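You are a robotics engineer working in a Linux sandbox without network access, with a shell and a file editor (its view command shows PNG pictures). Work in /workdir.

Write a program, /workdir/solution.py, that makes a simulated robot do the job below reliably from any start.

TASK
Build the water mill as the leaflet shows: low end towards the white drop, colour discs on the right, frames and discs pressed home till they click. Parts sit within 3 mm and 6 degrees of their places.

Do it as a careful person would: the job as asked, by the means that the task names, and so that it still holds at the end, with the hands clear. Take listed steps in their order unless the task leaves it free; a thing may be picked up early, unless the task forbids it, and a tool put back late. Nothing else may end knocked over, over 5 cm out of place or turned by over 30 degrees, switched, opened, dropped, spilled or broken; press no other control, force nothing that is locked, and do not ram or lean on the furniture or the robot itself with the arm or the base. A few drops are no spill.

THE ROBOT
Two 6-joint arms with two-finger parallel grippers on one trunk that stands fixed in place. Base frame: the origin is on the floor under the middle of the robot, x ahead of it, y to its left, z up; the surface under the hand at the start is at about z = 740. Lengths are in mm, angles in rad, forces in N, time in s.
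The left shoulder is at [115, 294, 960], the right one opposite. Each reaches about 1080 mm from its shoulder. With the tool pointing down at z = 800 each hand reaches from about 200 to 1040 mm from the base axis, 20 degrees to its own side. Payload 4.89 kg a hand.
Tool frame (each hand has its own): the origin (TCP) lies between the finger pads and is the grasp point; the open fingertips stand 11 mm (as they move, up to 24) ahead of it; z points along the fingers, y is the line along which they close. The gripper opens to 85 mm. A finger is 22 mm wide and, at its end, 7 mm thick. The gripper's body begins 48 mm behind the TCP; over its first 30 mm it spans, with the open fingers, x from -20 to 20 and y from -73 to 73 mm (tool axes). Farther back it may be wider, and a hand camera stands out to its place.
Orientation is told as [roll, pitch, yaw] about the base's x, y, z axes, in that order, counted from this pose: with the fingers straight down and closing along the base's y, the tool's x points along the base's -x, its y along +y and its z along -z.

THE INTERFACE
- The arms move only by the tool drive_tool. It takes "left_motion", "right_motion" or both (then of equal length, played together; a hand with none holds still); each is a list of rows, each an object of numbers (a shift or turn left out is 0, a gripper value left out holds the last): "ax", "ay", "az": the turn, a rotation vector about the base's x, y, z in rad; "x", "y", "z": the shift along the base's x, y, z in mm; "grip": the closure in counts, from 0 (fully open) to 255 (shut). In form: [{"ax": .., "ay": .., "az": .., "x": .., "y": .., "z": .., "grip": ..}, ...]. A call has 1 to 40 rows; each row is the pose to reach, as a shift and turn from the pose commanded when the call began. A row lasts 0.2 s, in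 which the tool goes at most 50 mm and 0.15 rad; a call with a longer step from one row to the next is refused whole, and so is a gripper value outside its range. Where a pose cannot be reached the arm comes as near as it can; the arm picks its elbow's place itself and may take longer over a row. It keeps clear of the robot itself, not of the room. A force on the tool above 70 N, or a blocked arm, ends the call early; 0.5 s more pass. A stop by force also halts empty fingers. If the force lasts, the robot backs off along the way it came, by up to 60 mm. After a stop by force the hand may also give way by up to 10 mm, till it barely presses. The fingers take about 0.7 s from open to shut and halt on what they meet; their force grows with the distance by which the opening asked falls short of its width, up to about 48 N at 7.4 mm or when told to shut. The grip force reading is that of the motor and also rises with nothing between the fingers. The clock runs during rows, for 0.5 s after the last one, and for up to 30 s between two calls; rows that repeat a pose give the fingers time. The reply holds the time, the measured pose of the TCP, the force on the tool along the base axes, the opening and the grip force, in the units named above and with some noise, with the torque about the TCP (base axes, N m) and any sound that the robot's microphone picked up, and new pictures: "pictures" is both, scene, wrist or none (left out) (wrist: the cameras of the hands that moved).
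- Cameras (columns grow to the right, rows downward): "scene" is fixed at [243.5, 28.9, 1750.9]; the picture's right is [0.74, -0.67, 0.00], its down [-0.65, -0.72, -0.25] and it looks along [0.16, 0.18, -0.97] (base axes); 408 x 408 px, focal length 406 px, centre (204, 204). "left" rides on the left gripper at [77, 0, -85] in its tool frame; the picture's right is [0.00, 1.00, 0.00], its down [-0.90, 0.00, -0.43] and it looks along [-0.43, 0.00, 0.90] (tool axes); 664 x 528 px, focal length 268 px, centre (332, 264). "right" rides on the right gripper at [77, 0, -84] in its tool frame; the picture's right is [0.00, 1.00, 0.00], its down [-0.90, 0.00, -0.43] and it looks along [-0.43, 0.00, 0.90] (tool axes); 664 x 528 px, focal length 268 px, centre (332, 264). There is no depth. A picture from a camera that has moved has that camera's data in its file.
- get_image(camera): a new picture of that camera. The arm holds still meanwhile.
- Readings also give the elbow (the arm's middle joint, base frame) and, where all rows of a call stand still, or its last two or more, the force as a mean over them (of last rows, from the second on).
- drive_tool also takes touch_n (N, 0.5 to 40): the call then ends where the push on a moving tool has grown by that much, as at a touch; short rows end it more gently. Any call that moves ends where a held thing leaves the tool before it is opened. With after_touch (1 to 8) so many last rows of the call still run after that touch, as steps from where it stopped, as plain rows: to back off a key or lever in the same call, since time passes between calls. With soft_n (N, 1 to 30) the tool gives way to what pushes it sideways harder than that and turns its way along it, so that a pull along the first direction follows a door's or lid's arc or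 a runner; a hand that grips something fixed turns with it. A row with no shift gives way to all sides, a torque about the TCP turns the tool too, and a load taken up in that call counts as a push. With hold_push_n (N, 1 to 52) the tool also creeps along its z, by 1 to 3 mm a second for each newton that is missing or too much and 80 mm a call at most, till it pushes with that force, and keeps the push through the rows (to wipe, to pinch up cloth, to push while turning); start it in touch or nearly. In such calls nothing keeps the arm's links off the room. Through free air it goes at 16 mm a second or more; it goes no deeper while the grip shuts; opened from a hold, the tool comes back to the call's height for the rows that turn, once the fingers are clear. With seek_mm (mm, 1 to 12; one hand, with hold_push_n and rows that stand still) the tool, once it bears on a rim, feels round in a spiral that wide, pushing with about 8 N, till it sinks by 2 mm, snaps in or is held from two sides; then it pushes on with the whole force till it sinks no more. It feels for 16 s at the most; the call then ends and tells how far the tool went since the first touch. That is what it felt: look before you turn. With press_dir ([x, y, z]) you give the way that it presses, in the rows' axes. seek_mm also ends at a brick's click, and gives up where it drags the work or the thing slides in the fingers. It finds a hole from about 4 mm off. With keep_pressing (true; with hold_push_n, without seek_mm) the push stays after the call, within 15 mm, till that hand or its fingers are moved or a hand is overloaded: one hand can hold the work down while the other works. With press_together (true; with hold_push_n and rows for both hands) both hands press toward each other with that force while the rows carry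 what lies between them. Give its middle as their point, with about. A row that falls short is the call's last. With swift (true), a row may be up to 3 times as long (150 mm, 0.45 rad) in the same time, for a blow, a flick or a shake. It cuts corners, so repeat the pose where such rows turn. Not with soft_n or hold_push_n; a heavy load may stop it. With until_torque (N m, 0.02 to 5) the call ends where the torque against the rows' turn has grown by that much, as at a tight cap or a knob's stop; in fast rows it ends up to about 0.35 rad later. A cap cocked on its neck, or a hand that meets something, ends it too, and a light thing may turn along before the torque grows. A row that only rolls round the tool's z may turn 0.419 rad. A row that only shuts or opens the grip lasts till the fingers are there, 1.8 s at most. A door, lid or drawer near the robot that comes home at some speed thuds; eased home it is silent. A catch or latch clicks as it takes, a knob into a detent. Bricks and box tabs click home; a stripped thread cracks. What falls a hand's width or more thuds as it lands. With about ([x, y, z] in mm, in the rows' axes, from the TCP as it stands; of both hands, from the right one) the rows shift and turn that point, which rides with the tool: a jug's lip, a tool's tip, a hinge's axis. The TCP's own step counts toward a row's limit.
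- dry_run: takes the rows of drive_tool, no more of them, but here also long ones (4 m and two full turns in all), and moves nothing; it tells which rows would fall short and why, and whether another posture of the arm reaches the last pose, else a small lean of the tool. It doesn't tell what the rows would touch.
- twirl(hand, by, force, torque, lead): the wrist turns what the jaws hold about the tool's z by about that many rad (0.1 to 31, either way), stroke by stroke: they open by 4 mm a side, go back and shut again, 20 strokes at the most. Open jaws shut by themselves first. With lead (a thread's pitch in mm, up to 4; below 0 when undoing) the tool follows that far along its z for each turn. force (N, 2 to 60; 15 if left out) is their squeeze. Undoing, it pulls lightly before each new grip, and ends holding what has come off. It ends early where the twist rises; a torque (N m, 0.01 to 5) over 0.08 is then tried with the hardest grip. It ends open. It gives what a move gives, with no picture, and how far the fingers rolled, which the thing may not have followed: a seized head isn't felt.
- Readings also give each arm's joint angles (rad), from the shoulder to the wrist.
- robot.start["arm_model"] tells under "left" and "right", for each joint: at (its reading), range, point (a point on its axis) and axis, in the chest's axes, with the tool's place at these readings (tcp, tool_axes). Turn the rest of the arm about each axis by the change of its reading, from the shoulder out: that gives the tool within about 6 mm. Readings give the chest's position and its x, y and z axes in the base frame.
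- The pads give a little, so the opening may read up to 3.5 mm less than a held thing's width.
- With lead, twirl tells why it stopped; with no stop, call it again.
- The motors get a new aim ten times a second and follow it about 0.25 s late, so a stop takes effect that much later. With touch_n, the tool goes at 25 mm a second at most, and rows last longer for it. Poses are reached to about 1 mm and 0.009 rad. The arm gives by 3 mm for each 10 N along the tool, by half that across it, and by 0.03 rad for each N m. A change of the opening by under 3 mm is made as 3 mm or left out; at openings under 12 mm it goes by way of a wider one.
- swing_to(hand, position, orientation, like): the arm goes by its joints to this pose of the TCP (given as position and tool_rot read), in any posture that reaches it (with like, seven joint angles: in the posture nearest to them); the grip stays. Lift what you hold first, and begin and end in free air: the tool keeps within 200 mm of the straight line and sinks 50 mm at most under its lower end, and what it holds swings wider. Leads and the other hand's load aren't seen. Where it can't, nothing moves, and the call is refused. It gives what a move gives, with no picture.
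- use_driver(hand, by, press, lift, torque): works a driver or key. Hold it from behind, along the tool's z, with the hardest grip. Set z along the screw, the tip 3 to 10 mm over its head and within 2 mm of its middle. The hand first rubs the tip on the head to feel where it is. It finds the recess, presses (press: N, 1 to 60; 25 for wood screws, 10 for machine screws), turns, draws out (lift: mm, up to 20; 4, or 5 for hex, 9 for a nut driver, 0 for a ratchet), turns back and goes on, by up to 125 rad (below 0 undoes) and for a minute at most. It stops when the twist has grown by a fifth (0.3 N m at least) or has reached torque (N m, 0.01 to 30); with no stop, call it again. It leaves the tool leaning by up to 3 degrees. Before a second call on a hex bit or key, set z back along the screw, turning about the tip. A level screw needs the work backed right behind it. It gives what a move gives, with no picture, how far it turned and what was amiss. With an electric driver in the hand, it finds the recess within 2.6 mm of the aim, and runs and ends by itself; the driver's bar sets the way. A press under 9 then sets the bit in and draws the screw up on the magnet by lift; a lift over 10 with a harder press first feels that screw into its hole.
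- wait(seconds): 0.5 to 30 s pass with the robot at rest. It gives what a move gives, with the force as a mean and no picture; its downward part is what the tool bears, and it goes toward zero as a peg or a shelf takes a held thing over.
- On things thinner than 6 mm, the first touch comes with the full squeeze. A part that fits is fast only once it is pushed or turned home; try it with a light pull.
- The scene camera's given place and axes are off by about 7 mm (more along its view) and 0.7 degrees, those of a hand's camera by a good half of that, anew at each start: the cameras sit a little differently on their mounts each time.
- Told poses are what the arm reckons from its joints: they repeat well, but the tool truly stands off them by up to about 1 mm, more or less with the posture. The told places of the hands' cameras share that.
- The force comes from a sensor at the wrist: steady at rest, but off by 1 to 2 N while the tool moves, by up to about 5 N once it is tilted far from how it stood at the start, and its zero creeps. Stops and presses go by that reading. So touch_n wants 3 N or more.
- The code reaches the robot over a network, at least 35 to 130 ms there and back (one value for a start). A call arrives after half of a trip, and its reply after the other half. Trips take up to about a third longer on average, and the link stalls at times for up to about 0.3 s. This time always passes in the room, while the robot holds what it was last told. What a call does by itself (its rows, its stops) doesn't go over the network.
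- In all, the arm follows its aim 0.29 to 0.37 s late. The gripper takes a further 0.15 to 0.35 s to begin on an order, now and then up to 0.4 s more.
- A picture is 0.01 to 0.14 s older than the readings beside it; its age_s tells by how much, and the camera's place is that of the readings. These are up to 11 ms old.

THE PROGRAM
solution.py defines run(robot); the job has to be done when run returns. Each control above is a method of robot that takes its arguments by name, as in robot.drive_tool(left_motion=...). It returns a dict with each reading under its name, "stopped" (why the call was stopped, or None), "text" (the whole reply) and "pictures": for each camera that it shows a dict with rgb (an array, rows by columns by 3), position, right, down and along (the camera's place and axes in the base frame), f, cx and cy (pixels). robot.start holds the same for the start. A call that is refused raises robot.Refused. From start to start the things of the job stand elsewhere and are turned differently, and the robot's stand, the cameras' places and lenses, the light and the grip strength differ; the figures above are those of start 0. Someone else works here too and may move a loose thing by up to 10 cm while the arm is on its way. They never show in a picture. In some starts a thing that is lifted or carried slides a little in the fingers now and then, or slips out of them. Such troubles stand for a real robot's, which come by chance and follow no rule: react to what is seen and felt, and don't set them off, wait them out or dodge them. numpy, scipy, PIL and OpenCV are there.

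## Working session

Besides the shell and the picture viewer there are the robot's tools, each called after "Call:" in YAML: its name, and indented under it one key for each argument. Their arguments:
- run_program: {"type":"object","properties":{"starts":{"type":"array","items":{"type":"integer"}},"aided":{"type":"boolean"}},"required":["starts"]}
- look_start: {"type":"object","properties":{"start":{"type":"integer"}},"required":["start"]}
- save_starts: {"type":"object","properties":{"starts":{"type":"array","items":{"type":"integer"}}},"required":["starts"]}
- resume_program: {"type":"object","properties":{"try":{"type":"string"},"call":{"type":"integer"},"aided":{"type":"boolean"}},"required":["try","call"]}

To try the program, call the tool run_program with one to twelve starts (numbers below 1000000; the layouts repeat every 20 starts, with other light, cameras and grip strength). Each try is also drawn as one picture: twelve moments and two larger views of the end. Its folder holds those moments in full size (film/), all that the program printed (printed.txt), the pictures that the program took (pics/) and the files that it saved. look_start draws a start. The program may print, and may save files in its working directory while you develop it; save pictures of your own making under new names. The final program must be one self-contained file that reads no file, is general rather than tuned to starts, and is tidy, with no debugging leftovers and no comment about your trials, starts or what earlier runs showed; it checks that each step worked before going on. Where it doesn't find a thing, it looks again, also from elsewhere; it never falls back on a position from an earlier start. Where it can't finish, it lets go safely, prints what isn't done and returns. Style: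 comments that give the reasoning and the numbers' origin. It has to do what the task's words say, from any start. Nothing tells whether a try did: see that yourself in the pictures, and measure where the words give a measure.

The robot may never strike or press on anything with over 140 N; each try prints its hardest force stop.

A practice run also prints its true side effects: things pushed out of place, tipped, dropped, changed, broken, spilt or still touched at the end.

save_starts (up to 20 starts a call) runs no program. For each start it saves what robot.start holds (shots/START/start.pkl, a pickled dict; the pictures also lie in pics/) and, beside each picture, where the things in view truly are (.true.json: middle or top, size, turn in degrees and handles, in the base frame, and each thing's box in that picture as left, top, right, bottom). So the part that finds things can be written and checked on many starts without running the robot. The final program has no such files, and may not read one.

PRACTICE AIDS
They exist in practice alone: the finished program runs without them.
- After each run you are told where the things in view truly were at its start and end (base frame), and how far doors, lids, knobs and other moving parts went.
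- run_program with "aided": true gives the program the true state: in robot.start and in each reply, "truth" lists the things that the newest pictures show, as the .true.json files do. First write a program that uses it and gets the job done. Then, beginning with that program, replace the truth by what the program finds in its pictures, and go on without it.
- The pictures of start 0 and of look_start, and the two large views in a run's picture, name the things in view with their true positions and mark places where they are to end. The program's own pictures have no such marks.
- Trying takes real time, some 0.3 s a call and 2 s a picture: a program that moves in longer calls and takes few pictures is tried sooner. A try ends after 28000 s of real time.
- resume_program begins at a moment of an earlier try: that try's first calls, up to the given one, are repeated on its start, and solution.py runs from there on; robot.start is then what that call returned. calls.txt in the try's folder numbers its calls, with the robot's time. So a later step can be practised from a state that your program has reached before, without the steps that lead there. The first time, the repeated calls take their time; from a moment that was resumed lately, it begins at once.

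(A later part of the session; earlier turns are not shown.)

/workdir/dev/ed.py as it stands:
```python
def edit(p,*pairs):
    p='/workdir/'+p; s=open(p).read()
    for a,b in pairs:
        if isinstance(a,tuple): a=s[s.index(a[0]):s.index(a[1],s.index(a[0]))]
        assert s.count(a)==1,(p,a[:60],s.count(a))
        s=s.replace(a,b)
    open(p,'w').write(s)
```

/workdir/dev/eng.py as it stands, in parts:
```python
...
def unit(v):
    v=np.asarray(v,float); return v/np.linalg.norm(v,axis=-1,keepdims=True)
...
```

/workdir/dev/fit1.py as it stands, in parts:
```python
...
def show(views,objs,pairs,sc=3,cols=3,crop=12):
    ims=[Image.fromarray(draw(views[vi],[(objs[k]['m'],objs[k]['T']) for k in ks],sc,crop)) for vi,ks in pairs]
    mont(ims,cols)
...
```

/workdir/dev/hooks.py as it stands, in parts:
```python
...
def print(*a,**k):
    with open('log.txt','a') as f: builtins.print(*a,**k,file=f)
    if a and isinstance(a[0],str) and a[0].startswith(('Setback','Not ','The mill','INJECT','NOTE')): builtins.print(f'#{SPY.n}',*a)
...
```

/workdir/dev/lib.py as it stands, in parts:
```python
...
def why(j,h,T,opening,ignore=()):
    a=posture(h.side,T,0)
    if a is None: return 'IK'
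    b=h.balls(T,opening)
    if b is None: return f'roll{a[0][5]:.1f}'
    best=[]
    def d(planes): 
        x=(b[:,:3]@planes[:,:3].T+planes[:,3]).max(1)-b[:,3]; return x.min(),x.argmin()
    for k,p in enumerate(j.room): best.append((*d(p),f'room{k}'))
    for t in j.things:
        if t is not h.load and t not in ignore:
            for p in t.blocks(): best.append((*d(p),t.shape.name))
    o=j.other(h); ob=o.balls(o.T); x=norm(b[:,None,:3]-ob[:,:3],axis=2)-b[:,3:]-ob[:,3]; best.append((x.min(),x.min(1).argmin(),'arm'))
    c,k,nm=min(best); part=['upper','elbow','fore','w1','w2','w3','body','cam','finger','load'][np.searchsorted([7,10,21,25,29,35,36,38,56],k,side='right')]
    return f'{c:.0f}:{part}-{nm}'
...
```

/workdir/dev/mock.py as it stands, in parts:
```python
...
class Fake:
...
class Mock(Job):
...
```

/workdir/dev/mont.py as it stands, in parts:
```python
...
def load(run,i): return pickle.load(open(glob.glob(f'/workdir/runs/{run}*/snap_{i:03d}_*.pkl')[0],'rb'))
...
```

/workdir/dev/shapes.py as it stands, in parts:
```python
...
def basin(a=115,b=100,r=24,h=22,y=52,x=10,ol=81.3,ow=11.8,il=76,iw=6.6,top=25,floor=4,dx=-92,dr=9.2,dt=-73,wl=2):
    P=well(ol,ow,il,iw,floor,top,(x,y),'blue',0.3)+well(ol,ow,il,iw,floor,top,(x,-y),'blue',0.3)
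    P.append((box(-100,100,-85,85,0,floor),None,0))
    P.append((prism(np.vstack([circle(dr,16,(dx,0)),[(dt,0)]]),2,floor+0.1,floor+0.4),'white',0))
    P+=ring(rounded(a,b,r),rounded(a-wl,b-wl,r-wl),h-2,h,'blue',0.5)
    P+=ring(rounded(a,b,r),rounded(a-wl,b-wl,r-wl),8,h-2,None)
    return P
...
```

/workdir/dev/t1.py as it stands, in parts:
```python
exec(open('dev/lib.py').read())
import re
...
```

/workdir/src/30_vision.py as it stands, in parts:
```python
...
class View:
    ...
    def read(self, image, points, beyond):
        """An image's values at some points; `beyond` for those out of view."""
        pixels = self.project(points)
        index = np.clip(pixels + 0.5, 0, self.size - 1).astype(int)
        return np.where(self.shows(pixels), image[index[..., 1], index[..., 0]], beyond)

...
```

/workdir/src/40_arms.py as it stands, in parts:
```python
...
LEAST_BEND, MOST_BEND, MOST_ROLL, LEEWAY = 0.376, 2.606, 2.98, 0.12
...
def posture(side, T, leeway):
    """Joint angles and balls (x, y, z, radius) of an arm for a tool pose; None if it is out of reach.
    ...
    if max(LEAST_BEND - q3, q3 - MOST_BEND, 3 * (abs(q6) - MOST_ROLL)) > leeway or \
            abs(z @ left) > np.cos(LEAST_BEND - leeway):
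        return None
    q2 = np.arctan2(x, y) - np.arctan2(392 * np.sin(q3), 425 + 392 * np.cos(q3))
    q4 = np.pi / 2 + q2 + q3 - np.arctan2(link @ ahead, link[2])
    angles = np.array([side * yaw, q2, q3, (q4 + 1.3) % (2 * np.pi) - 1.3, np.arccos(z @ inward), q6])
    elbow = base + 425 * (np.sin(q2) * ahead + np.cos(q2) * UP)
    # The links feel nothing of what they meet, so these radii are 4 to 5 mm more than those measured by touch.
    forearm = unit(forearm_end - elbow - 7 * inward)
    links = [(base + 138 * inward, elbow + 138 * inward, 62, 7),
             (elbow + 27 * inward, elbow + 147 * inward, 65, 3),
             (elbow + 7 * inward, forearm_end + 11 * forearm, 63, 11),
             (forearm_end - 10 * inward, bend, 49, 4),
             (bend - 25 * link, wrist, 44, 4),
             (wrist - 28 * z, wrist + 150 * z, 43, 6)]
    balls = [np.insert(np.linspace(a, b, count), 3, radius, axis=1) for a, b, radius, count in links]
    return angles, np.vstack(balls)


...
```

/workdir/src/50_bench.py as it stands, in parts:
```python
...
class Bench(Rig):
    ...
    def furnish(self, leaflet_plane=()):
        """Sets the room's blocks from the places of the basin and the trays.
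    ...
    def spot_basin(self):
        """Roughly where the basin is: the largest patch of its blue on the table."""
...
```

```bash
cd /workdir; cat src/50_bench.py
```

```text
# ----------------------------------------------------------------- the bench

# The height of each part's origin where it is laid out (in the rack, on the
# chocks, in the socket or on the tray), and the headings that look different.
LAID_OUT = {FRAME: (TABLE + 9, range(0, 360, 6)), FRAME_PAIR: (TABLE + 9, range(0, 360, 6)),
            WHEEL: (TABLE + 47, range(0, 360, 12)), DISC: (TRAY_FLOOR, [0]),
            BRIDGE: (TRAY_FLOOR, range(0, 360, 12)), HOPPER: (TABLE + 8, range(0, 180, 12)),
            STRAINER: (TRAY_FLOOR, range(0, 180, 12))}
STANDS = {FRAME_PAIR: RACK, WHEEL: CHOCKS, HOPPER: SOCKET}
PARTS = (FRAME, FRAME, WHEEL, WHEEL, BRIDGE, HOPPER, DISC, DISC, STRAINER)
# How far off its place a part may sit in the mill, as (mm, degrees). The task allows 3 and 6. A frame or a
# disc that is yet to be pressed need only have entered: its slot is 17 mm deep, its bore 13. A wheel that
# has entered its notches drops home by itself.
SEATED, ENTERED = (2.8, 5), {FRAME: (6, 6), WHEEL: (6, 6), DISC: (10, 20)}
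GONE = 0.32     # a part that has gone has less support than this; one in deep shade has little more
SHEET_SLOPE = unit((193, 0, 265))       # up the leaflet
# Sights of (heading, elevation, distance) at the table to the left (1) and right (-1) of the basin.
SIGHTS = {-1: [(-35, 60, 430), (-15, 55, 430), (0, 50, 430), (-35, 60, 500)],
          1: [(90, 55, 420), (75, 55, 420), (60, 55, 420), (75, 55, 500)]}


def block(x0=-3000, x1=3000, y0=-3000, y1=3000, z0=0, z1=3000):
    return faces(box(x0, x1, y0, y1, z0, z1))


def sheet(x, y, towards=0.0):
    """The plane of a leaflet whose foot passes through a place; it leans back towards a heading."""
    normal = spun("z", towards)[:3, :3] @ np.cross(SHEET_SLOPE, (0, 1, 0))
    return np.r_[normal, -normal @ (x, y, TABLE)]


def righted(shape, T):
    """The same pose; for a round part, the one of its like poses that is turned most as it was laid out."""
    if shape.axis is None:
        return T
    return max((T @ spun("xyz"[shape.axis], angle) for angle in range(360)),
               key=lambda T: T[0, 0] if shape is DISC else T[2, 2])


class Bench(Rig):
    """Finds the things on the table and keeps track of them."""

    def __init__(self, robot):
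        super().__init__(robot)
        self.basin, self.trays, self.walls = None, {}, []
        self.searched = []      # each (shape, point) that was examined in vain
        # The left wall is not nearer than the arm reaches out at the start.
        balls = self.left.balls(self.left.T, leeway=LEEWAY)
        self.wall = (balls[:, 1] + balls[:, 3]).max() if balls is not None else 0.0

    def loose(self, *shapes):
        return [t for t in self.things if t.shape in shapes and t not in (*self.mill, self.left.load)]

    def missing(self):
        """The shapes of the parts whose places are not known."""
        shapes = list(PARTS)
        for thing in self.things:
            if thing.shape in shapes:
                shapes.remove(thing.shape)
        return shapes

    def furnish(self, leaflet_plane=()):
        """Sets the room's blocks from the places of the basin and the trays.

        The table stands along a wall on the left, with a kitchen counter and its oven on the right and
        the leaflet at the back. Basin and trays stand in a row, 267 mm apart and 215 mm behind the
        table's edge, each give or take 55 mm in x and 25 mm in y. The blocks are drawn at the nearest
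        that this allows. Until a tray is found, a high block covers where it and its parts may be.
        """
        x, y = self.basin.place[:2]
        row = np.array([(x, y)] + [tray.place[:2] - (0, 267 * side) for side, tray in self.trays.items()])
        edge, left, right = row[:, 0].max() - 270, row[:, 1].max() - 25, row[:, 1].min() + 25
        self.walls = [block(y0=max(self.wall + 5, left + 440)), block(x0=edge + 695),
                      block(x0=edge + 50, y1=right - 447, z1=912), block(x0=edge + 225, y1=right - 516, z1=1180)]
        # The leaflet, 420 mm wide, is at least 25 mm behind what stands in front of it.
        for side, y0, y1, depth in ((0, -140, 140, 140), (1, 140, 330, 180), (-1, -330, -140, 180)):
            foot = (self.trays[side].place[0] if side in self.trays else x - 70 * abs(side)) + depth
            self.walls.append(np.vstack([block(y0=y + y0, y1=y + y1), sheet(foot, y), *leaflet_plane]))
        unknown = {1: block(x0=x - 230, y0=y + 150, z1=TABLE + 190), -1: block(x0=x - 230, y1=y - 120, z1=TABLE + 90)}
        self.room = [block(z1=TABLE), *self.walls] + [unknown[side] for side in unknown if side not in self.trays]

    def find_leaflet(self, views):
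        """A list with the leaflet's plane, moved 12 mm nearer for safety; an empty one if it does not show.

        Its foot is the line behind the basin at which the table's beige changes to the paper's bluer white.
        """
        x, y = self.basin.place[:2]
        lines = list(itertools.product(x + np.arange(130, 380, 3), np.arange(-14, 15, 1.5)))
        feet = np.array([shift(at, y, TABLE) @ spun("z", towards) for at, towards in lines])
        strip = np.array([(0, along, 0) for along in range(-100, 101, 5)])
        paper, table = (np.vstack([strip + k * way for k in (4, 8, 12)]) @ feet[:, :3, :3].transpose(0, 2, 1)
                        + feet[:, None, :3, 3] for way in (SHEET_SLOPE, np.array([-1, 0, 0])))
        contrast = 0
        for view in views:
            image = cv2.GaussianBlur(view.image, (0, 0), 1)
            other = view.masks["hiding"] + view.masks["blue"] + view.masks["wood"]
            blue = np.where(other > 0, np.nan, image[..., 2] / (image.sum(2) + 1))
            change = np.clip(view.read(blue, paper, np.nan) - view.read(blue, table, np.nan), -0.03, 0.03)
            contrast = contrast + np.nan_to_num(change).mean(1) / len(views)
        at, towards = lines[contrast.argmax()]
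        return [sheet(at - 12, y, towards)] if contrast.max() > 0.007 else []     # other lines give 0.004

    def on_table(self, points, beyond=0.0):
        """Which points are at most some way inside the walls, the counter and the leaflet."""
        return np.all([(points @ planes[:, :3].T + planes[:, 3]).max(-1) > -beyond for planes in self.walls], axis=0)

    def park(self, hand):
        """Takes a hand out of the other's way, to beside the trunk."""
        for x, y, z in ((290, 380, 1120), (330, 300, 1150), (350, 220, 1200), (400, 150, 1250)):
            T = shift(x, -y * hand.side, z) @ DOWN
            if gap(hand.T, T)[0] < 10 or self.travel(hand, T):
                return
        raise Trouble(f"the {hand.name} hand has no way back")

    # ---- the first look round

    def spot_basin(self):
        """Roughly where the basin is: the largest patch of its blue on the table."""
        poses = poses_around(shift(600, 200, TABLE), 420, range(0, 180, 15), 20)
        pictures = self.robot.start["pictures"]
        self.room = [block(z1=TABLE), block(x0=250, z1=TABLE + 190), block(y0=self.wall + 5)]
        for hand in (None, self.right, self.left):
            if hand:    # it may have hidden the basin
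                self.park(hand)
                pictures = {name: self.robot.get_image(camera=name)["pictures"][name] for name in pictures}
            for name in ("scene", "right", "left"):
                view = View(pictures[name], colour_cast([pictures[name]]))
                for T in best_poses(view, BASIN, poses, 1, 30, least=0.35):
                    return Thing(BASIN, T)
        raise Trouble("the basin is not to be seen")

    def find_mill(self, view):
        """Seeks the basin far round its last place, its -x end at the white drop; tells if it is found."""
        poses = poses_around(levelled(self.basin.T), 150, range(0, 180, 5), 10)
        hiders = [t for t in (self.left.load,) if t]
        found = search(view, BASIN, poses, hiders, count=5, apart=20, sigma=(15, 15, 5, 0.01, 0.01, 0.2))
        if not found or found[0][0] < (0.5 if len(self.mill) == 1 else 0.3):
            return False
        ways = [levelled(found[0][1].T) @ spun("z", half_turn) for half_turn in (0, 180)]
        if self.trays:      # it is only pushed about, not turned round
            T = min(ways, key=lambda T: gap(T, self.basin.T)[1])
        else:
            drop = np.insert(circle(4, 8, (DROP_X, 0)), 2, BASIN_FLOOR, axis=1)
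            white = [view.share("white", apply(T, drop)) for T in ways]
            if max(white) < min(white) + 0.4:
                return False
            T = ways[int(np.argmax(white))]
        T[2, 3] = TABLE
        change = T @ inv(self.basin.T)
        for thing in self.mill:
            thing.T = change @ thing.T
        return True

    def survey(self):
        """Finds the basin, the trays and the parts, and the left camera's true mount."""
        self.basin, self.trays = self.basin or self.spot_basin(), {}
        self.things, self.mill = [self.basin], [self.basin]
        self.furnish()
        self.park(self.right)
        hand = self.left
        for towards in (0, 45, 90):
            view = self.look_at(hand, self.basin.place, [(towards, 68, 340), (towards, 55, 340)])
            if view and self.find_mill(view):
                break
        else:
            raise Trouble("the basin's white drop is not to be seen")
        self.furnish()
        # The trays flank the basin. Seen from four sides, it also shows how the camera sits.
        over_wheels = self.look_aside(-1)
        close = self.look_at(hand, self.basin.middle, [(45, 50, 250), (30, 55, 270), (60, 60, 270)])
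        over_frames = self.look_aside(1)
        views = [v for v in (view, over_wheels, close, over_frames) if v]
        body = Body([self.basin], self.basin.T, (15, 15, 0.4, 0.002, 0.002, 0.1))
        mount = fit(views, [body], reaches=(14, 10, 8, 6, 6, 4, 3, 2, 2), calibrate=True)
        if body.support < 0.7 or not (over_wheels and over_frames):
            raise Trouble("the basin does not show clearly")
        hand.mount = mount
        for view in views:
            view.mount, view.T = mount, view.told @ mount
        self.take_stock(over_frames, 1, (FRAME_PAIR, BRIDGE, DISC, DISC))
        self.take_stock(over_wheels, -1, (HOPPER, WHEEL, WHEEL, STRAINER))
        self.furnish(self.find_leaflet(views))

    def look_aside(self, side):
        return self.look_at(self.left, self.basin.place + [0, 170 * side, 20], SIGHTS[side])

    def take_stock(self, view, side, shapes):
        """Finds the left (1) or right (-1) tray and the parts laid out on it; if need be, from elsewhere."""
        guess = shift(*self.basin.place[:2], TABLE) @ shift(y=265 * side)
        found = search(view, TRAY, poses_around(guess, 120, range(-12, 13, 3), 8), self.things, count=3)
        if not found:
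            raise Trouble("a tray is not to be seen")
        tray = self.trays[side] = found[0][1]
        self.things.append(tray)
        self.furnish()
        unseen = self.find_all(view, shapes, tray.place)
        if unseen:      # they stand somewhere there all the same
            x, y, _ = tray.place
            unknown = block(x - 160, x + 160, y - 140, y + 140, z1=TABLE + 190)
            for view in self.look_round(tray.place + 60 * UP, 330, 2, unknown):
                unseen = self.find_all(view, unseen, tray.place)

    def find_all(self, view, shapes, middle):
        """Seeks parts of some shapes on a tray, then round it; gives the shapes that are not seen."""
        parts, unseen = [], []
        for shape in shapes:
            thing = self.find(view, shape, middle, 150) or self.find(view, shape, middle, 280)
            if thing:
                new = [Thing(FRAME, thing.T @ shift(y=y)) for y in RACK_Y] if shape is FRAME_PAIR else [thing]
                parts += new
                self.things += new + ([Thing(STANDS[shape], thing.T)] if shape in STANDS else [])
            else:
                unseen.append(shape)
        if parts:   # now that it is known what hides what, all fit better
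            fit([view], [resting([t], LAID_OUT[t.shape][0]) for t in parts], self.things, (6, 4, 3, 2))
        return unseen

    def find(self, view, shape, near, radius, instead_of=None, to_beat=0.0):
        """A thing of a shape, standing as it was laid out, that is not yet known."""
        height, headings = LAID_OUT[shape]
        known = [t for t in self.things if t is not instead_of]
        poses = poses_around(shift(near[0], near[1], height), radius, headings, 8 if radius > 60 else 5)
        free = self.on_table(poses[:, :3, 3], 20)
        for twin in (t for t in known if t.shape is shape):
            free &= norm(poses[:, :3, 3] - twin.place, axis=1) > 35
        found = search(view, shape, poses[free], known, count=5) if free.any() else []
        if found and shape is WHEEL:    # only the white axle tells its two ends apart
            ways = np.array([found[0][1].T @ spun("z", half_turn) for half_turn in (0, 180)])
            found = search(view, shape, ways, known, count=2)
        return found[0][1] if found and found[0][0] > max(0.55, to_beat) else None

    # ---- looking again

    def confirm(self, views, thing):
        """Fits a loose thing where it was last seen, and gives its support; 1 if it is hidden."""
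        before = thing.T
        if thing.level:
            body = resting([thing], LAID_OUT[thing.shape][0])
        else:   # its turn, and its distance from a single camera, are better known from several close views
            slack = (3, 3, 3 if len(views) > 1 else 0.05, 0.003, 0.003, 0.003)
            body = Body([thing], pose(thing.middle, views[0].T[:3, :3]), slack)
        fit(views, [body], self.things, (8, 6, 4, 3, 2, 2))
        if body.count <= 30 or body.support < 0.5:
            thing.T = before
        return body.support if body.count > 30 else 1.0

    def refind(self, view, thing):
        """Makes sure of a loose thing's pose just before it is grasped."""
        support = self.confirm([view], thing)
        # A fair fit may still be a wrong one, as when it is off by one row of the strainer's holes.
        found = thing.level and support < 0.85 and self.find(view, thing.shape, thing.place, 30, thing, support)
        if found:
            thing.T = found.T
        elif support < (0.5 if thing.level else GONE) and thing is not self.right.load:
            self.forget(thing)
            raise Trouble(f"the {thing.shape.name} is not where it was")

    def fit_mill(self, views, bodies=(), in_doubt=False):
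        """Fits the mill, along with some bodies; tells whether it is still about where it was.

        If too little of it shows to tell, it is taken to be there, unless its place is `in_doubt`.
        """
        parts = [t for t in self.mill if all(t not in body.things for body in bodies)]
        before, mill = [t.T for t in parts], resting(parts, TABLE)
        fit(views, [*bodies, mill], self.things, (8, 6, 4, 3, 2, 2))
        # Where little of it shows, the two edges of its rim can be mixed up, which makes 2.5 mm.
        if mill.count >= 150 and mill.support >= 0.4:
            return True
        for thing, T in zip(parts, before):
            thing.T = T
        return not in_doubt and (mill.count < 50 or mill.support > (0.2 if mill.count < 150 else 0.3))

    def measure(self, hand, with_mill=True):
        """Fits the held part and the mill in one picture; either may have been shifted.

        Only the left camera's mount is known well, so it also looks at the right hand's load.
        """
        load, others = hand.load, [t for t in self.things if t is not hand.load]
        views = [self.look(hand)] if hand is self.left else self.look_round(load.middle, 240, 2)
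        if not views:
            raise Trouble("the hand finds no way to look from")
        moved = False
        for second_try in (False, True):
            before, held = load.T, Body([load], hand.T, IN_HAND)
            if with_mill:
                moved = not self.fit_mill(views, [held], in_doubt=moved)
            else:
                fit(views, [held], others, (8, 6, 4, 3, 2, 2))
            slid = held.count > 30 and held.support < (GONE if second_try else 0.75)
            if slid or held.count <= 30:
                load.T = before
            if not (slid or moved) or second_try:
                break
            if slid:
                self.trace_slide(views[0], hand, held.support + 0.1)
            if moved:
                self.find_mill(views[0])
        hand.carry(load)
        if slid or moved:
            raise Trouble(f"the {load.shape.name if slid else 'mill'} is not where it was")

    def trace_slide(self, view, hand, to_beat):
        """Seeks a load that has slid between the pads: far round by its colour, close by from nine starts."""
        def slid(shifts, turns):
            return np.array([hand.T @ shift(x, 0, z) @ spun("y", angle) @ hand.hold
                             for x, z, angle in itertools.product(shifts, shifts, turns)])

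        load, others = hand.load, [t for t in self.things if t is not hand.load]
        round_about_pads = load.shape.axis is not None and abs(hand.hold[1, load.shape.axis]) > 0.9
        far = slid(range(-21, 22, 3), [0] if round_about_pads else range(-45, 46, 5))
        for poses in (far, *slid((-6, 0, 6), [0])[:, None]):
            for support, found in search(view, load.shape, poses, others, 6, 6, IN_HAND, hand.T)[:1]:
                if support > to_beat:
                    to_beat, load.T = support, found.T

    def misplaced(self, views, thing):
        """Whether some views show that a part of the mill is off its place."""
        goal, (distance, degrees) = inv(self.basin.T) @ thing.T, ENTERED.get(thing.shape, SEATED)
        part = floating(thing, [max(4, 0.7 * distance)] * 3 + [np.radians(degrees) / 2] * 3)
        there = self.fit_mill(views, [part])
        seen, thing.T = Thing(thing.shape, thing.T), self.basin.T @ goal
        if not there:
            raise Trouble("the mill is not where it was")
        off = norm(seen.middle - thing.middle) > distance or gap(seen.T, thing.T)[1] > np.radians(degrees)
        return part.count > 30 and (off or part.support < 0.35)

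    def check_seat(self, views, thing):
        """Tells if a part of the mill sits right; before it is given up, it is looked at from close by."""
        if not thing.fast and self.misplaced(views, thing):
            if self.misplaced(views + self.look_round(thing.middle, 260, 2), thing):
                self.forget(thing)
        return thing in self.mill

    def look_round(self, point, distance, count=3, unknown=None):
        """Views of a point from several sides, as far apart as the arm can get; it keeps off an `unknown` block."""
        views, headings, room = [], [], self.room
        self.room = room if unknown is None else room + [unknown]
        try:
            for towards in (10, 90, -60, 130, 50, -25, 170, -100):
                if len(views) < count and all(abs(towards - other) > 30 for other in headings):
                    sights = [(towards, elevation, distance + more) for more in (0, 70) for elevation in (55, 68, 42)]
                    view = self.look_at(self.left, point, sights)
                    if view:
                        views.append(view)
                        headings.append(towards)
        finally:
            self.room = room
        return views

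    def review(self):
        """Looks over the whole table, and hunts for each part that is not where it was."""
        ahead = self.look_at(self.left, self.basin.middle, [(0, 65, 470), (20, 55, 470), (45, 55, 470)])
        aside = {side: self.look_aside(side) for side in (-1, 1)}
        views = [view for view in (ahead, *aside.values()) if view]
        if not views:
            raise Trouble("the hand finds no way to look from")
        if not self.fit_mill(views) and not any(self.find_mill(view) and self.fit_mill(views) for view in views):
            raise Trouble("the mill is not to be seen")
        for side, view in aside.items():
            if view:
                self.refind_tray(view, self.trays[side])
        # The frames go first, since a fallen one may cover other parts.
        for shape in dict.fromkeys(PARTS):
            for thing in [t for t in self.things if t.shape is shape]:
                if thing in self.mill:
                    self.check_seat(views, thing)
                elif self.confirm(views, thing) < 0.6:
                    self.forget(thing)
            while shape in self.missing() and self.hunt(views, shape):
                pass

    def refind_tray(self, view, tray):
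        """Finds a tray again, in case it has been pushed; its stands are fixed to it."""
        others = [t for t in self.things if t is not tray]
        for support, found in search(view, TRAY, poses_around(tray.T, 100, range(-12, 13, 3), 8), others, count=3)[:1]:
            if support > 0.4 and gap(found.T, tray.T)[0] > 4:
                change = found.T @ inv(tray.T)
                for thing in [t for t in self.things if t.shape in (TRAY, *STANDS.values())
                              and norm(t.place - tray.place) < 170]:
                    thing.T = change @ thing.T

    def hunt(self, views, shape):
        """Looks closely where a part was last, and at the largest stray patches of its colour; tells if it is found."""
        former = [t for t in self.lost if t.shape is shape]
        spots, mill = [], Obstacles([planes for thing in self.mill for planes in thing.blocks()])
        for view in views:
            for area, middle, _ in itertools.islice(blobs(view.stray(shape, self.things, self.basin.place)), 20):
                eye, ray = view.T[:3, 3], view.rays(middle)
                for height in range(0, 280, 30):    # it lies on the table or on the mill
                    point = eye + ray * (TABLE + shape.radius / 2 + height - eye[2]) / min(ray[2], -0.1)
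                    size = area / (view.scale_at(point) * shape.radius) ** 2
                    borne = not height or mill.distance(np.array([[*point, 0.7 * shape.radius]])) < 0
                    if borne and 0.1 < size < 6 and norm(point - self.basin.place) < 520 and self.on_table(point, 40):
                        spots.append((view, min(size, 1.0), point))

        def agreement(point):
            return sum(max((size / (1 + (norm(point - other) / 35) ** 2) for seen_in, size, other in spots
                            if seen_in is view), default=0) for view in views)

        def failures(point):
            return sum(sought is shape and norm(point - other) < 70 for sought, other in self.searched)

        points = [t.middle for t in former] + sorted((point for _, _, point in spots), key=agreement, reverse=True)
        for _ in range(3 + len(former)):
            if not points:
                break
            point = min(points, key=failures)
            if self.examine(shape, point, former):
                if shape not in self.missing():
                    self.lost = [t for t in self.lost if t.shape is not shape]
                    self.searched = [spot for spot in self.searched if spot[0] is not shape]
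                return True
            self.searched.append((shape, point))
            points = [other for other in points if norm(point - other) > 70]
        return False

    def examine(self, shape, point, former):
        """Looks from close by for parts of a shape near a point; tells if it found one.

        `former` are such parts at their last known poses.
        """
        # However the part lies there, it is within this block.
        (x, y, z), r = point, shape.radius
        views = self.look_round(point, 210 + r, 3, block(x - r, x + r, y - r, y + r, z1=z + r + 10))
        found = []
        while shape in self.missing() and (thing := self.recognise(views, shape, point, former)):
            self.things.append(thing)
            found.append(thing)
        if len(found) > 1:      # one may lean on the other
            fit(views, [floating(thing, LYING) for thing in found], self.things)
        return bool(found)

    def recognise(self, views, shape, near, former):
        """A part that some close views show near a point, in whatever pose; or None."""
        patches = [patch for view in views for patch in [Patch(view, shape, self.things, near)] if patch.own.any()]
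        if len(patches) < 2:
            return None
        guesses = tumble(patches, shape, near)
        if shape.axis is not None:  # its patch is the same with the ends swapped
            middle = shift(*shape.patch_points.mean(0) * np.eye(3)[shape.axis])
            guesses += [T @ middle @ spun("x", 180) @ inv(middle) for T in guesses[:3]]
        guesses += [thing.T for thing in (self.find(patches[0].view, shape, near, 60), *former) if thing]
        twins, rated = [t for t in self.things if t.shape is shape], []
        for T in guesses:
            thing = Thing(shape, T, level=False)
            body = floating(thing, LYING)
            fit(views, [body], self.things, (14, 10, 8, 6, 6, 4, 3, 2, 2))
            for view in views:
                view.T = view.told @ view.mount
            likeness = np.mean([patch.likeness(thing) for patch in patches])
            if body.support > 0.45 and likeness > 0.35 and apply(thing.T, shape.skin)[:, 2].min() > TABLE - 4 \
                    and all(norm(thing.middle - twin.middle) > 11 for twin in twins):
                rated.append((body.support + likeness, thing))
        if not rated:
            return None
        thing = max(rated, key=lambda pair: pair[0])[1]
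        thing.T = righted(shape, thing.T)
        # If it stands as it was laid out, its height and tilt are known better than the pictures tell.
        level = shift(*thing.place[:2], LAID_OUT[shape][0]) @ spun("z", heading(thing.T))
        if norm(apply(level, shape.corners) - apply(thing.T, shape.corners), axis=1).max() < 3:
            thing.T, thing.level = level, True
        return thing
```

```bash
cd /workdir; cat > /tmp/a.py <<'E'
exec(open('dev/mock.py').read().split("if __name__")[0])
st=pickle.load(open('shots/119/start.pkl','rb'))
for k in st:
    if k not in('pictures','arm_model','text'): print(k,st[k])
j=Mock(Fake(st)); j.log=[]; j.width=0; j.rowcount=0; j.high=0; j.n=19; j.least={}
print(posture(-1,j.left.T,0.5)[0] if posture(-1,j.left.T,0.5) else None, posture(-1,j.left.T,LEEWAY) is None, j.wall)
j.basin=j.spot_basin(); print(show(j.basin.T))
j.things=[j.basin]; j.mill=[j.basin]; j.furnish()
print(why(j,j.left,j.left.T,85))
E
python3 /tmp/a.py; cat src/60_job.py | sed -n 1,400p | grep -n "def run" 
```

```text
stopped None
t 0.0
left_position [409.8, 458.7, 1065.0]
left_tool_rot [-0.001, 0.0, 0.0]
left_ft_force [0.0, 0.0, 0.0]
left_wrist_torque [0.0, 0.0, 0.0]
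left_opening 85.1
left_grip_force 0.0
left_joint angles [-0.503, -0.396, 0.0, 2.082, 1.684, 1.571, -0.503]
left_elbow [-80.1, 334.9, 1352.1]
right_position [471.9, 46.3, 1006.1]
right_tool_rot [0.0, 0.0, 0.0]
right_ft_force [0.0, 0.0, 0.0]
right_wrist_torque [0.0, 0.0, 0.0]
right_opening 85.1
right_grip_force 0.0
right_joint angles [0.63, 0.318, 0.0, 1.552, 1.871, 1.571, 0.63]
right_elbow [163.1, -336.0, 1364.0]
chest position [0.1, -0.1, 960.0]
chest axes [[1.0, -0.0002, 0.0], [0.0002, 1.0, 0.0], [0.0, 0.0, 1.0]]
[-0.50144859 -0.39596834  2.08250001  1.68605098  1.56991944 -0.5014488 ] False 590.4891294803484
[380. 140. 740.] [  0.   0. 165.]
-32:upper-room8
```

View /workdir/shots/119/pics/000_scene.png

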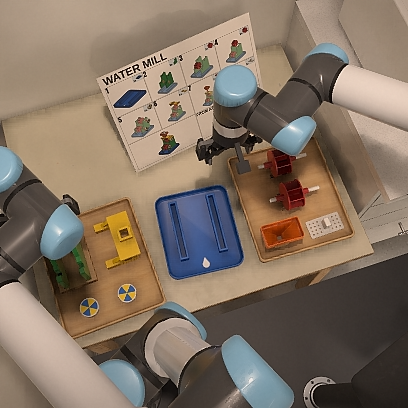

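```bash
cd /workdir; cat > /tmp/e.py <<'E'
exec(open('dev/ed.py').read())
edit('src/40_arms.py',
("""    forearm = unit(forearm_end - elbow - 7 * inward)
    links = [(base + 138 * inward, elbow + 138 * inward, 62, 7),
""","""    # The shoulder has no ball: it turns on the spot, so no choice of path could take it away from anything.
    forearm = unit(forearm_end - elbow - 7 * inward)
    links = [(base + (elbow - base) / 6 + 138 * inward, elbow + 138 * inward, 62, 6),
"""))
edit('dev/lib.py',("[7,10,21,25,29,35,36,38,56]","[6,9,20,24,28,34,35,37,55]"))
E
python3 /tmp/e.py; python3 /tmp/a.py | tail -3
python3 - <<'E'
import pickle
for n in (19,119):
    st=pickle.load(open(f'/workdir/shots/{n}/start.pkl','rb')); print(n,st['left_position'],st['right_position'],st['pictures']['scene']['position'])
E
cat src/60_job.py
```

```text
[-0.50144859 -0.39596834  2.08250001  1.68605098  1.56991944 -0.5014488 ] False 590.4891294803484
[380. 140. 740.] [  0.   0. 165.]
5:fore-room1
19 [377.2, 414.2, 1015.0] [471.2, 55.1, 1068.3] [ 261.9 -581.2 1362.8]
119 [409.8, 458.7, 1065.0] [471.9, 46.3, 1006.1] [  10.4  249.5 2074.3]
# ------------------------------------------------------------------- the job

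def way_out(T):
    """The way on which open fingers at a pose pass what is between them: steeply up if they point down."""
    return unit(UP - T[2, 1] * T[:3, 1]) if T[2, 2] < -0.45 else -T[:3, 2]


class Job(Bench):
    """The left hand places all parts; the right one helps to press the discs on, and to change grips."""

    SETBACKS = 12       # after so many the job is given up
    HANDS_APART = 6.0   # at a hand-over; the two arms' told places differ by up to 2 mm
    MEETING_PLACES = ((0, -130, 220), (0, -130, 320), (-70, -200, 280), (70, -200, 280))    # from the basin

    def __init__(self, robot):
        super().__init__(robot)
        self.places, self.misses = leaflet(), []

    # ---- choosing grips

    def free_goals(self, place):
        return [goal for goal in place.goals if not any(
            t.shape is place.shape and norm(t.place - apply(self.basin.T, goal[:3, 3])) < 20 for t in self.mill)]

    def plan(self, hand, place, thing):
        """For each grip, the goals at which the hand is clear with it, the best first.

        The best is where the tool is most upright and, of the two slots, the one
        further from the rack: so no frame has to be carried over the other.
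        """
        obstacles, free, plans = self.obstacles(hand, [thing]), self.free_goals(place), {}
        shifts = [shift(), shift(*place.exit), shift(*place.way * (place.entry + 20))]
        for grip in place.grips:
            def rank(goal):
                return round((goal @ grip.T)[2, 2], 3), (self.basin.T @ goal)[1, 3]

            goals = [goal for goal in sorted(free, key=rank)[:5] if all(
                obstacles.distance(hand.balls(self.basin.T @ S @ goal @ grip.T, grip.parting, laden=False)) > 3
                for S in shifts)]
            if goals:
                plans[grip] = goals
        return plans

    def usable(self, hand, thing, grips, T=None):
        """The grips that have room at a thing (if it lay at T), each with an opening and a way out."""
        T = thing.T if T is None else T
        around, itself = self.obstacles(hand, [thing]), Obstacles(Thing(thing.shape, T).blocks())
        choices = [(grip, grip.opening) for grip in grips]
        if hand is self.left:   # it sees where it grasps, so in a tight place 2.5 mm at each finger will do
            choices += [(grip, grip.width + 5) for grip in grips if grip.opening > grip.width + 6]
        for grip, opening in choices:
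            tool = T @ grip.T
            # What lies on something is taken from above, and squeezed from its sides.
            if thing is not self.other(hand).load and (tool[2, 2] > -0.45 or abs(tool[2, 1]) > 0.72):
                continue
            snug = np.clip(itself.distance(gripper_balls(tool, opening)), -2, 2) - 0.7
            # A hand that does not see comes along its tool, so that it keeps off the part until the last.
            for way in (way_out(tool), -tool[:3, 2]) if hand is self.left else (-tool[:3, 2],):
                poses = [shift(*way * rise) @ tool for rise in (0, 6, 12, 18, 25, 35, 45)]
                if not around.let_pass([hand.balls(at, opening, laden=False) for at in poses[::2]], 1.5):
                    break
                if all(itself.distance(gripper_balls(at, opening)) > snug for at in poses):
                    yield grip, opening, way
                    break

    def meetings(self, giver, grips):
        """Poses of a held part, each with a grip for the other hand that has room; the handiest first."""
        taker, thing, held = self.other(giver), giver.load, inv(giver.hold)
        fingers = gripper_balls(held, giver.opening + 14)
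        grips = [grip for grip in grips if room_between(grip.balls, fingers) > self.HANDS_APART]
        # It is handiest if each tool points from its own shoulder down towards the part.
        turns = Rotation.random(1500, random_state=0).as_matrix()
        tools = np.array([held[:3, 2]] + [grip.T[:3, 2] for grip in grips]) @ turns.transpose(0, 2, 1)
        ease = tools[:, 1:] @ (0.3, 0.6 * taker.side, -0.74) + tools[:, :1] @ (0.3, 0.6 * giver.side, -0.74)
        ease -= np.linspace(0, 0.4, len(grips))     # the grips are listed by how well they hold
        around = Obstacles(self.obstacles(giver).blocks)
        for k, (x, y, z) in itertools.product(np.argsort(-ease, axis=None)[:400], self.MEETING_PLACES):
            grip = grips[k % len(grips)]
            T = pose(self.basin.place + (x, y, z), turns[k // len(grips)]) @ shift(*-thing.shape.middle)
            tool = T @ grip.T
            arm, drawn_back = (giver.balls(T @ held @ shift(z=-back), laden=False) for back in (0, 45))
            ways = (taker.balls(tool @ shift(z=-back), grip.opening) for back in (0, 20, 45))
            if min(map(around.distance, (arm, drawn_back, skin_balls(thing.shape, T)))) > 25 and all(
                    around.distance(balls) > self.MARGIN and room_between(balls, arm) > self.HANDS_APART
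                    for balls in ways):
                yield T, grip

    # ---- taking and putting down

    def take(self, hand, thing, grips):
        """Grasps a thing with the first grip that has room, looking again just before.

        Returns that grip, or None if none of them can be reached.
        """
        def above(rise):
            return shift(*way * rise) @ thing.T @ grip.T

        def doubts(grip):   # how often a like grip has missed; at a part as laid out, that is mostly chance
            return sum(name == thing.shape.name and norm((T - grip.T)[:3, 2]) < 0.45 and gap(T, grip.T)[0] < 15
                       for name, T in self.misses) // (3 if thing.level else 1)

        for _ in range(5):
            for grip, opening, way in self.usable(hand, thing, sorted(grips, key=doubts)):
                if self.travel(hand, above(45), opening):
                    break
            else:
                return None
            if hand is self.left:   # the right camera's mount is not known so well
                self.refind(self.look(hand), thing)
            distance, angle = gap(hand.aim, above(45))
            if distance > 8 or angle > 0.1:
                continue
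            self.slide(hand, above(35))
            if not self.feel(hand, above(0), 8) and gap(hand.T, above(0))[0] < 3:
                self.grip(hand, 0)
                if abs(hand.opening - grip.width) < 3:
                    hand.width, hand.parting, hand.taken_at = hand.opening, grip.parting, thing.T
                    hand.carry(thing)
                    return grip
                self.grip(hand, opening)
            self.misses.append((thing.shape.name, grip.T))
            self.slide(hand, above(45))
        raise Trouble(f"the {thing.shape.name} could not be grasped")

    def lift(self, hand):
        """Lifts the load out of its stand. A fallen part may sag as it is lifted, so it is looked at."""
        self.slide(hand, shift(z=25) @ hand.aim, 8)
        if not hand.load.level:
            self.measure(hand, with_mill=False)
            self.work_free(hand)
        hand.load.level = False

    def let_go(self, hand, way):
        hand.carry(None)
        self.grip(hand, hand.parting)
        self.slide(hand, shift(*way) @ hand.aim, 12)

    def lodgings(self, hand, thing, hold, ways):
        """Free poses on the trays and in the basin at which the hand can set a thing down."""
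        spots = [apply(tray.T, (x, y, 0))[:2].tolist() + [TRAY_FLOOR] for tray in self.trays.values()
                 for x in range(-105, 106, 35) for y in range(-80, 81, 40)]
        spots += [apply(self.basin.T, (x, 0, BASIN_FLOOR)) for x in (-40, 0, 40) if len(self.mill) < 3]
        spots += [apply(t.T, (0, 0, 16)) for t in self.things if t.shape is RACK]   # between its slots
        spots = sorted(np.array(spots), key=lambda spot: norm(spot - thing.middle))
        obstacles, shape = self.obstacles(hand, [thing]), thing.shape
        for rest, towards in itertools.product(ways, range(0, 360, 30)):
            centred = spun("z", towards + heading(self.basin.T)) @ rest @ shift(*-shape.middle)
            centred[2, 3] -= apply(centred, shape.corners)[:, 2].min()
            tool = centred @ inv(hold)
            if tool[2, 2] > 0.3 or abs(tool[2, 1]) > 0.7:
                continue
            # Raised by 8 mm, the thing has to be 6 mm from all around it.
            free = (T for T in (shift(*spot) @ centred for spot in spots)
                    if obstacles.distance(skin_balls(shape, shift(z=8) @ T)) > 6
                    and obstacles.distance(hand.balls(T @ inv(hold), hand.parting, laden=False)) > 1)
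            yield from itertools.islice(free, 4)

    def set_down(self, hand, poses):
        """Puts the load down at the first of some poses that can be reached; tells if it did."""
        for T in itertools.islice(poses, 8):
            tool = T @ inv(hand.hold)
            if self.travel(hand, shift(z=25) @ tool):
                self.feel(hand, shift(z=-5) @ tool, 4, 1.5)
                self.let_go(hand, 45 * way_out(tool))
                return True
        return False

    def pass_on(self, giver, grips):
        """Hands the load to the other hand, which takes it by one of some grips; gives that grip."""
        taker, thing = self.other(giver), giver.load
        for T, grip in itertools.islice(self.meetings(giver, grips), 12):
            if not self.travel(giver, T @ inv(giver.hold)):
                continue
            self.measure(giver, with_mill=False)
            if self.take(taker, thing, [grip]):
                self.let_go(giver, -45 * giver.T[:3, 2])
                self.park(giver)
                return grip
            self.park(taker)
        raise Trouble(f"the hands cannot meet at the {thing.shape.name}")

    def nudge(self, thing, grips):
        """Pushes a fallen part, the shut fingertips at its edge, to where most of some grips have room."""
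        hand, shape, back = self.left, thing.shape, inv(thing.T)
        around, pushes = self.obstacles(hand, [thing]), []
        for length, towards in itertools.product((45, 90), range(0, 360, 30)):
            way, across, _ = spun("z", towards)[:3, :3].T
            # It may slide down from what it lies on, but not up anything.
            if not around.let_pass([skin_balls(shape, shift(*way * gone + 6 * UP) @ thing.T)
                                    for gone in (20, length)], 1):
                continue
            room = len(list(self.usable(hand, thing, grips, shift(*length * way) @ thing.T)))
            # The further off its middle, the more it turns instead. Leaning fingers need a longer run-up.
            for aside, run_up in itertools.product((0, 15, -15, 30, -30, 45, -45), (0, 14)):
                eye = thing.middle + aside * across + 2 * UP - 200 * way
                depth = shape.depth(apply(back, eye), back[None, :3, :3] @ way)[0][0]
                if room and depth < np.inf:
                    pushes.append((room / (20 + abs(aside)), eye + (depth - run_up) * way, way, length))
        turns = [leaning(lean, towards, spin) for lean in (0, 25, 45, 60) for towards in range(0, 360, 30)
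                 for spin in (90, -90, 180)]
        for _, point, way, length in sorted(pushes, key=lambda push: -push[0]):
            ends = [shift(*point + gone * way) for gone in (-25, length)]
            T = self.poke(hand, point, way, (axes for axes in turns if around.let_pass(
                [hand.balls(end @ axes @ shift(z=-tip_ahead(0)), 0) for end in ends], 2)))
            if T is not None:
                self.feel(hand, shift(*length * way) @ T, 6)
                self.slide(hand, shift(*25 * UP - 15 * way) @ hand.aim)
                self.forget(thing)
                raise Trouble(f"the {shape.name} had to be pushed out of its corner")

    def pick_up(self, thing, place, plans, last):
        """Gets a part into the left hand by a planned grip, if need be by way of the right hand.

        The `last` part of its kind is nudged if there is no room at it.
        """
        def apart(grip, others):
            return any(room_between(grip.balls, other.balls) > self.HANDS_APART for other in others)

        hand = self.left
        grip = self.take(hand, thing, plans)
        if grip:
            self.lift(hand)
            return grip
        # The right hand grasps blind, so its fingers have to open wide.
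        spare = spare_grips(thing.shape)
        helps = [grip for grip in spare if grip.opening > grip.width + 15 and apart(grip, plans)]
        lifts = [grip for grip in place.grips + spare if apart(grip, helps)]
        if self.take(hand, thing, lifts):
            self.lift(hand)
            self.pass_on(hand, helps)
            return self.pass_on(self.right, plans)
        if last:
            self.nudge(thing, [*plans, *lifts])
        return None

    # ---- building

    def insert(self, hand, place, goals):
        """Brings the load to a goal, lined up by sight; where it catches, a little aside."""
        way, entry = place.way, place.entry
        u, v = np.eye(3)[np.abs(way) < 0.5]

        def tool(offset):
            return self.basin.T @ shift(*offset) @ goal @ inv(hand.hold)

        for _ in range(4):
            for goal in goals:
                if self.travel(hand, tool(way * (entry + 20))):
                    break
            else:
                raise Trouble(f"there is no way to the {place.name}'s place")
            self.measure(hand)
            if gap(hand.aim, tool(way * (entry + 20)))[0] < 12:
                break
        # Downwards the touch tells the end. Sideways the mill slides before a touch
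        # is felt, so the part first goes 5 mm in, and the picture tells if it caught.
        stages = (-3,) if way @ UP else (entry - 5, 0.5)
        try:
            # The parts find their way in from about 1 mm off.
            for a, b in ((0, 0), (0, 0), (0, 1), (-1, 0), (0, -1), (1, 0),
                         (-1, 1), (1, -1), (1, 1), (-1, -1), (0, 2), (0, -2)):
                aside = 1.3 * (a * u + b * v)
                self.slide(hand, tool(aside + way * (entry + 5)))
                self.measure(hand)
                self.slide(hand, tool(aside + way * (entry + 2)))
                for height in stages:
                    self.feel(hand, tool(aside + way * height), 5, 1.2)
                    self.measure(hand)
                    if (apply(inv(self.basin.T), hand.load.place) - goal[:3, 3]) @ way > max(height, 0) + 3:
                        break
                else:
                    return goal
            raise Trouble(f"the {place.name} does not go into its place")
        except Trouble:
            self.slide(hand, shift(*self.basin.T[:3, :3] @ way * (entry + 20)) @ hand.aim, 12)
            raise

    def press(self, place, pushes):
        """Presses harder step by step until it clicks, and eases off.

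        `pushes` gives each hand's pose at the touch and the direction to press in.
        """
        def go(force):
            goals = {hand: shift(*give(T, force * way)) @ T for hand, (T, way) in pushes.items()}
            self.drive({hand: [blend(hand.aim, T, min(k / 5, 1)) for k in range(1, 8)] for hand, T in goals.items()})

        place.presses += 1
        try:
            for force in (12, 22, 32, 42, 51, 59):      # push fits take up to 45 N; about 0.9 of these arrive
                if not self.clicks:
                    go(force)
            go(0)
            self.drive({hand: [shift(*-back * way) @ T for back in (7, 15, 15)] for hand, (T, way) in pushes.items()})
        finally:
            place.thing.fast = self.clicks > 0

    def poke(self, hand, point, way, turns):
        """Brings the shut fingertips 15 mm before a point, turned in one of some ways.

        Gives their pose at the touch, where their foremost edge is on the point; None if there is no way.
        """
        obstacles = self.obstacles(hand)
        for axes in turns:
            edges = apply(axes, [(x, 0, tip_ahead(0)) for x in (-11, 11)])
            T = shift(*point - edges[edges @ way > (edges @ way).max() - 1].mean(0)) @ axes
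            before = shift(*-15 * way) @ T
            if obstacles.distance(hand.balls(before, 0)) > 6 and self.travel(hand, before, 0):
                return T
        return None

    def press_frame(self, place):
        """Presses on the front horn, over the slot's middle; held, it would slide and wedge a finger."""
        hand, towards = self.left, 90 + (heading(self.basin.T) + 90) % 180 - 90
        T = self.poke(hand, apply(place.thing.T, (0, 0, FRAME_TOP)), -UP,
                      [leaning(lean, towards, spin) for lean in (0, 20, -20, 40) for spin in (180, 0)])
        if T is None:
            raise Trouble(f"there is no way to press the {place.name}")
        if not self.feel(hand, shift(z=-3) @ T, 5, 1.5):
            self.slide(hand, shift(z=15) @ T)
            raise Trouble(f"the {place.name} is not felt")
        self.press(place, {hand: (hand.aim, -UP)})
        # The hand that brings the next frame hides the basin, so this is the time to measure it.
        self.grip(hand, FULL_OPENING)
        if not self.fit_mill([self.look(hand)]):
            raise Trouble("the mill is not where it was")

    def press_disc(self, place):
        """The mill is light, so one hand presses the disc and the other the axle's far end."""
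        x, _, z = place.goals[0][:3, 3]
        along = self.basin.T[:3, 1]
        # A disc that droops on the axle's end jams; every second push is high, to right it.
        high = 8 * (place.presses % 2)
        ends = [((x, LONG_END + DISC_BORE - DISC_THICK - 1, z + high), along), ((x, SHORT_END, z), -along)]
        pushes = {}
        for hand, (point, way) in zip((self.left, self.right), sorted(ends, key=lambda end: end[1][1])):
            towards = np.degrees(np.arctan2(way[1], way[0]))
            turns = [pose(axes=turn(np.radians(roll) * hand.side * way)) @ leaning(lean, towards, spin)
                     for roll in (0, -12, -25, 25) for lean in (40, 32, 50, 25, 20, 16) for spin in (0, 180)]
            pushes[hand] = self.poke(hand, apply(self.basin.T, point), way, turns), way
            if pushes[hand][0] is None:
                raise Trouble(f"there is no way to press the {place.name}")
        self.drive({hand: [blend(hand.aim, T, min(k / 5, 1)) for k in range(1, 7)] for hand, (T, _) in pushes.items()})
        self.press(place, pushes)
        self.park(self.right)

    def fit_in(self, place, thing, goal):
        place.thing, thing.T = thing, self.basin.T @ goal
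        self.mill.append(thing)

    def fetch(self, place):
        """Takes a part for a place and sets it in."""
        hand = self.left
        # A fallen part goes first, as it may lie on others. Else the nearest leaves the hand most room.
        parts = sorted(self.loose(place.shape), key=lambda t: (t.level, norm(t.middle[:2])))
        for thing in parts:
            plans = self.plan(hand, place, thing)
            grip = self.pick_up(thing, place, plans, thing is parts[-1])
            if grip:
                break
        else:
            raise Trouble(f"the {place.name} " + ("lies out of reach" if parts else "is not to be seen"))
        self.fit_in(place, thing, self.insert(hand, place, plans[grip]))
        self.let_go(hand, self.basin.T[:3, :3] @ place.exit)
        if not self.check_seat([self.look(hand)], thing):
            raise Trouble(f"the {place.name} does not sit right")

    def is_done(self, place):
        return place.thing in self.mill and (place.thing.fast or not place.clicks or place.presses >= 3)

    def fell_in(self, place):
        """Tells if a part that slipped out right over its place has fallen into it."""
        goals = self.free_goals(place)
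        if place.shape in self.missing():   # in there, too little of it may show for a hunt
            thing = Thing(place.shape, self.basin.T @ goals[0], level=False)
            views, body = self.look_round(thing.middle, 260), floating(thing, LYING)
            if views:
                fit(views, [body], self.things)
            if body.count > 30 and body.support > 0.7:
                self.things.append(thing)
        most, degrees = ENTERED.get(place.shape, SEATED)
        between_goals = 0 if place.shape.axis is None else 7.5      # a round part has one every 15 degrees
        for thing, goal in itertools.product(self.loose(place.shape), goals):
            distance, angle = gap(thing.T, self.basin.T @ goal)
            if distance < most and np.degrees(angle) < np.hypot(degrees, between_goals):
                self.fit_in(place, thing, goal)
                return True
        return False

    def build(self, place):
        """Takes a place one step further."""
        if place.thing not in self.mill:
            place.presses = self.clicks = 0
            if not self.fell_in(place):
                self.fetch(place)
        else:
            (self.press_frame if place.shape is FRAME else self.press_disc)(place)
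            if not place.thing.fast:
                raise Trouble(f"the {place.name} did not click")

    def clear_hands(self):
        """Sets down what is held, and draws the right hand back."""
        for hand in (hand for hand in (self.left, self.right) if hand.load):
            load = hand.load
            self.park(self.other(hand))
            if not self.set_down(hand, self.lodgings(hand, load, hand.hold, rests(load.shape))):
                self.feel(hand, shift(z=TABLE - 5 - apply(load.T, load.shape.corners)[:, 2].min()) @ hand.aim, 4)
                self.let_go(hand, 45 * way_out(hand.T))
            self.forget(load)
        self.park(self.right)

    def assemble(self):
        """Works through the leaflet; after each setback, and at the end, it looks everything over."""
        setbacks, surveyed, sure = 0, False, True
        while True:
            try:
                if not surveyed:
                    self.survey()
                    surveyed = True
                if not sure:
                    self.clear_hands()
                    self.review()
                    sure = True
                place = next((place for place in self.places if not self.is_done(place)), None)
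                if place:
                    self.build(place)
                elif self.inspect():
                    return
            except Trouble as trouble:
                print(f"Setback: {trouble}.")
                setbacks, sure = setbacks + 1, False
                if setbacks >= self.SETBACKS:
                    return

    def inspect(self):
        """Looks at the finished mill from three sides."""
        views = self.look_round(apply(self.basin.T, (0, 0, 170)), 330)
        for place in self.places:
            if views and not self.check_seat(views, place.thing):
                raise Trouble(f"the {place.name} does not sit right")
        return True

    def finish(self):
        """Leaves the hands empty and clear, and tells what is not done."""
        try:
            self.clear_hands()
            self.park(self.left)
        except Trouble as trouble:
            print(f"Not clear: {trouble}.")
        undone = [f"the {place.name} is not " + ("pressed home" if place.thing in self.mill else "in its place")
                  for place in self.places if place.thing not in self.mill or place.clicks and not place.thing.fast]
        print("Not done: " + "; ".join(undone) + "." if undone else "The mill is built.")


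def run(robot):
    job = Job(robot)
    try:
        job.assemble()
    finally:
        job.finish()
```

Call:
save_starts:
  starts: [500,501,502,503,504,505,506,507,508,509,510,511,512,513,514,515,516,517,518,519]

```text
shots/500: start.pkl, pics/000_scene.true.json, pics/000_right.true.json, pics/000_left.true.json
shots/501: start.pkl, pics/000_scene.true.json, pics/000_right.true.json, pics/000_left.true.json
shots/502: start.pkl, pics/000_scene.true.json, pics/000_right.true.json, pics/000_left.true.json
shots/503: start.pkl, pics/000_scene.true.json, pics/000_right.true.json, pics/000_left.true.json
shots/504: start.pkl, pics/000_scene.true.json, pics/000_right.true.json, pics/000_left.true.json
shots/505: start.pkl, pics/000_scene.true.json, pics/000_right.true.json, pics/000_left.true.json
shots/506: start.pkl, pics/000_scene.true.json, pics/000_right.true.json, pics/000_left.true.json
shots/507: start.pkl, pics/000_scene.true.json, pics/000_right.true.json, pics/000_left.true.json
shots/508: start.pkl, pics/000_scene.true.json, pics/000_right.true.json, pics/000_left.true.json
shots/509: start.pkl, pics/000_scene.true.json, pics/000_right.true.json, pics/000_left.true.json
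shots/510: start.pkl, pics/000_scene.true.json, pics/000_right.true.json, pics/000_left.true.json
shots/511: start.pkl, pics/000_scene.true.json, pics/000_right.true.json, pics/000_left.true.json
shots/512: start.pkl, pics/000_scene.true.json, pics/000_right.true.json, pics/000_left.true.json
shots/513: start.pkl, pics/000_scene.true.json, pics/000_right.true.json, pics/000_left.true.json
shots/514: start.pkl, pics/000_scene.true.json, pics/000_right.true.json, pics/000_left.true.json
shots/515: start.pkl, pics/000_scene.true.json, pics/000_right.true.json, pics/000_left.true.json
shots/516: start.pkl, pics/000_scene.true.json, pics/000_right.true.json, pics/000_left.true.json
shots/517: start.pkl, pics/000_scene.true.json, pics/000_right.true.json, pics/000_left.true.json
shots/518: start.pkl, pics/000_scene.true.json, pics/000_right.true.json, pics/000_left.true.json
shots/519: start.pkl, pics/000_scene.true.json, pics/000_right.true.json, pics/000_left.true.json
```

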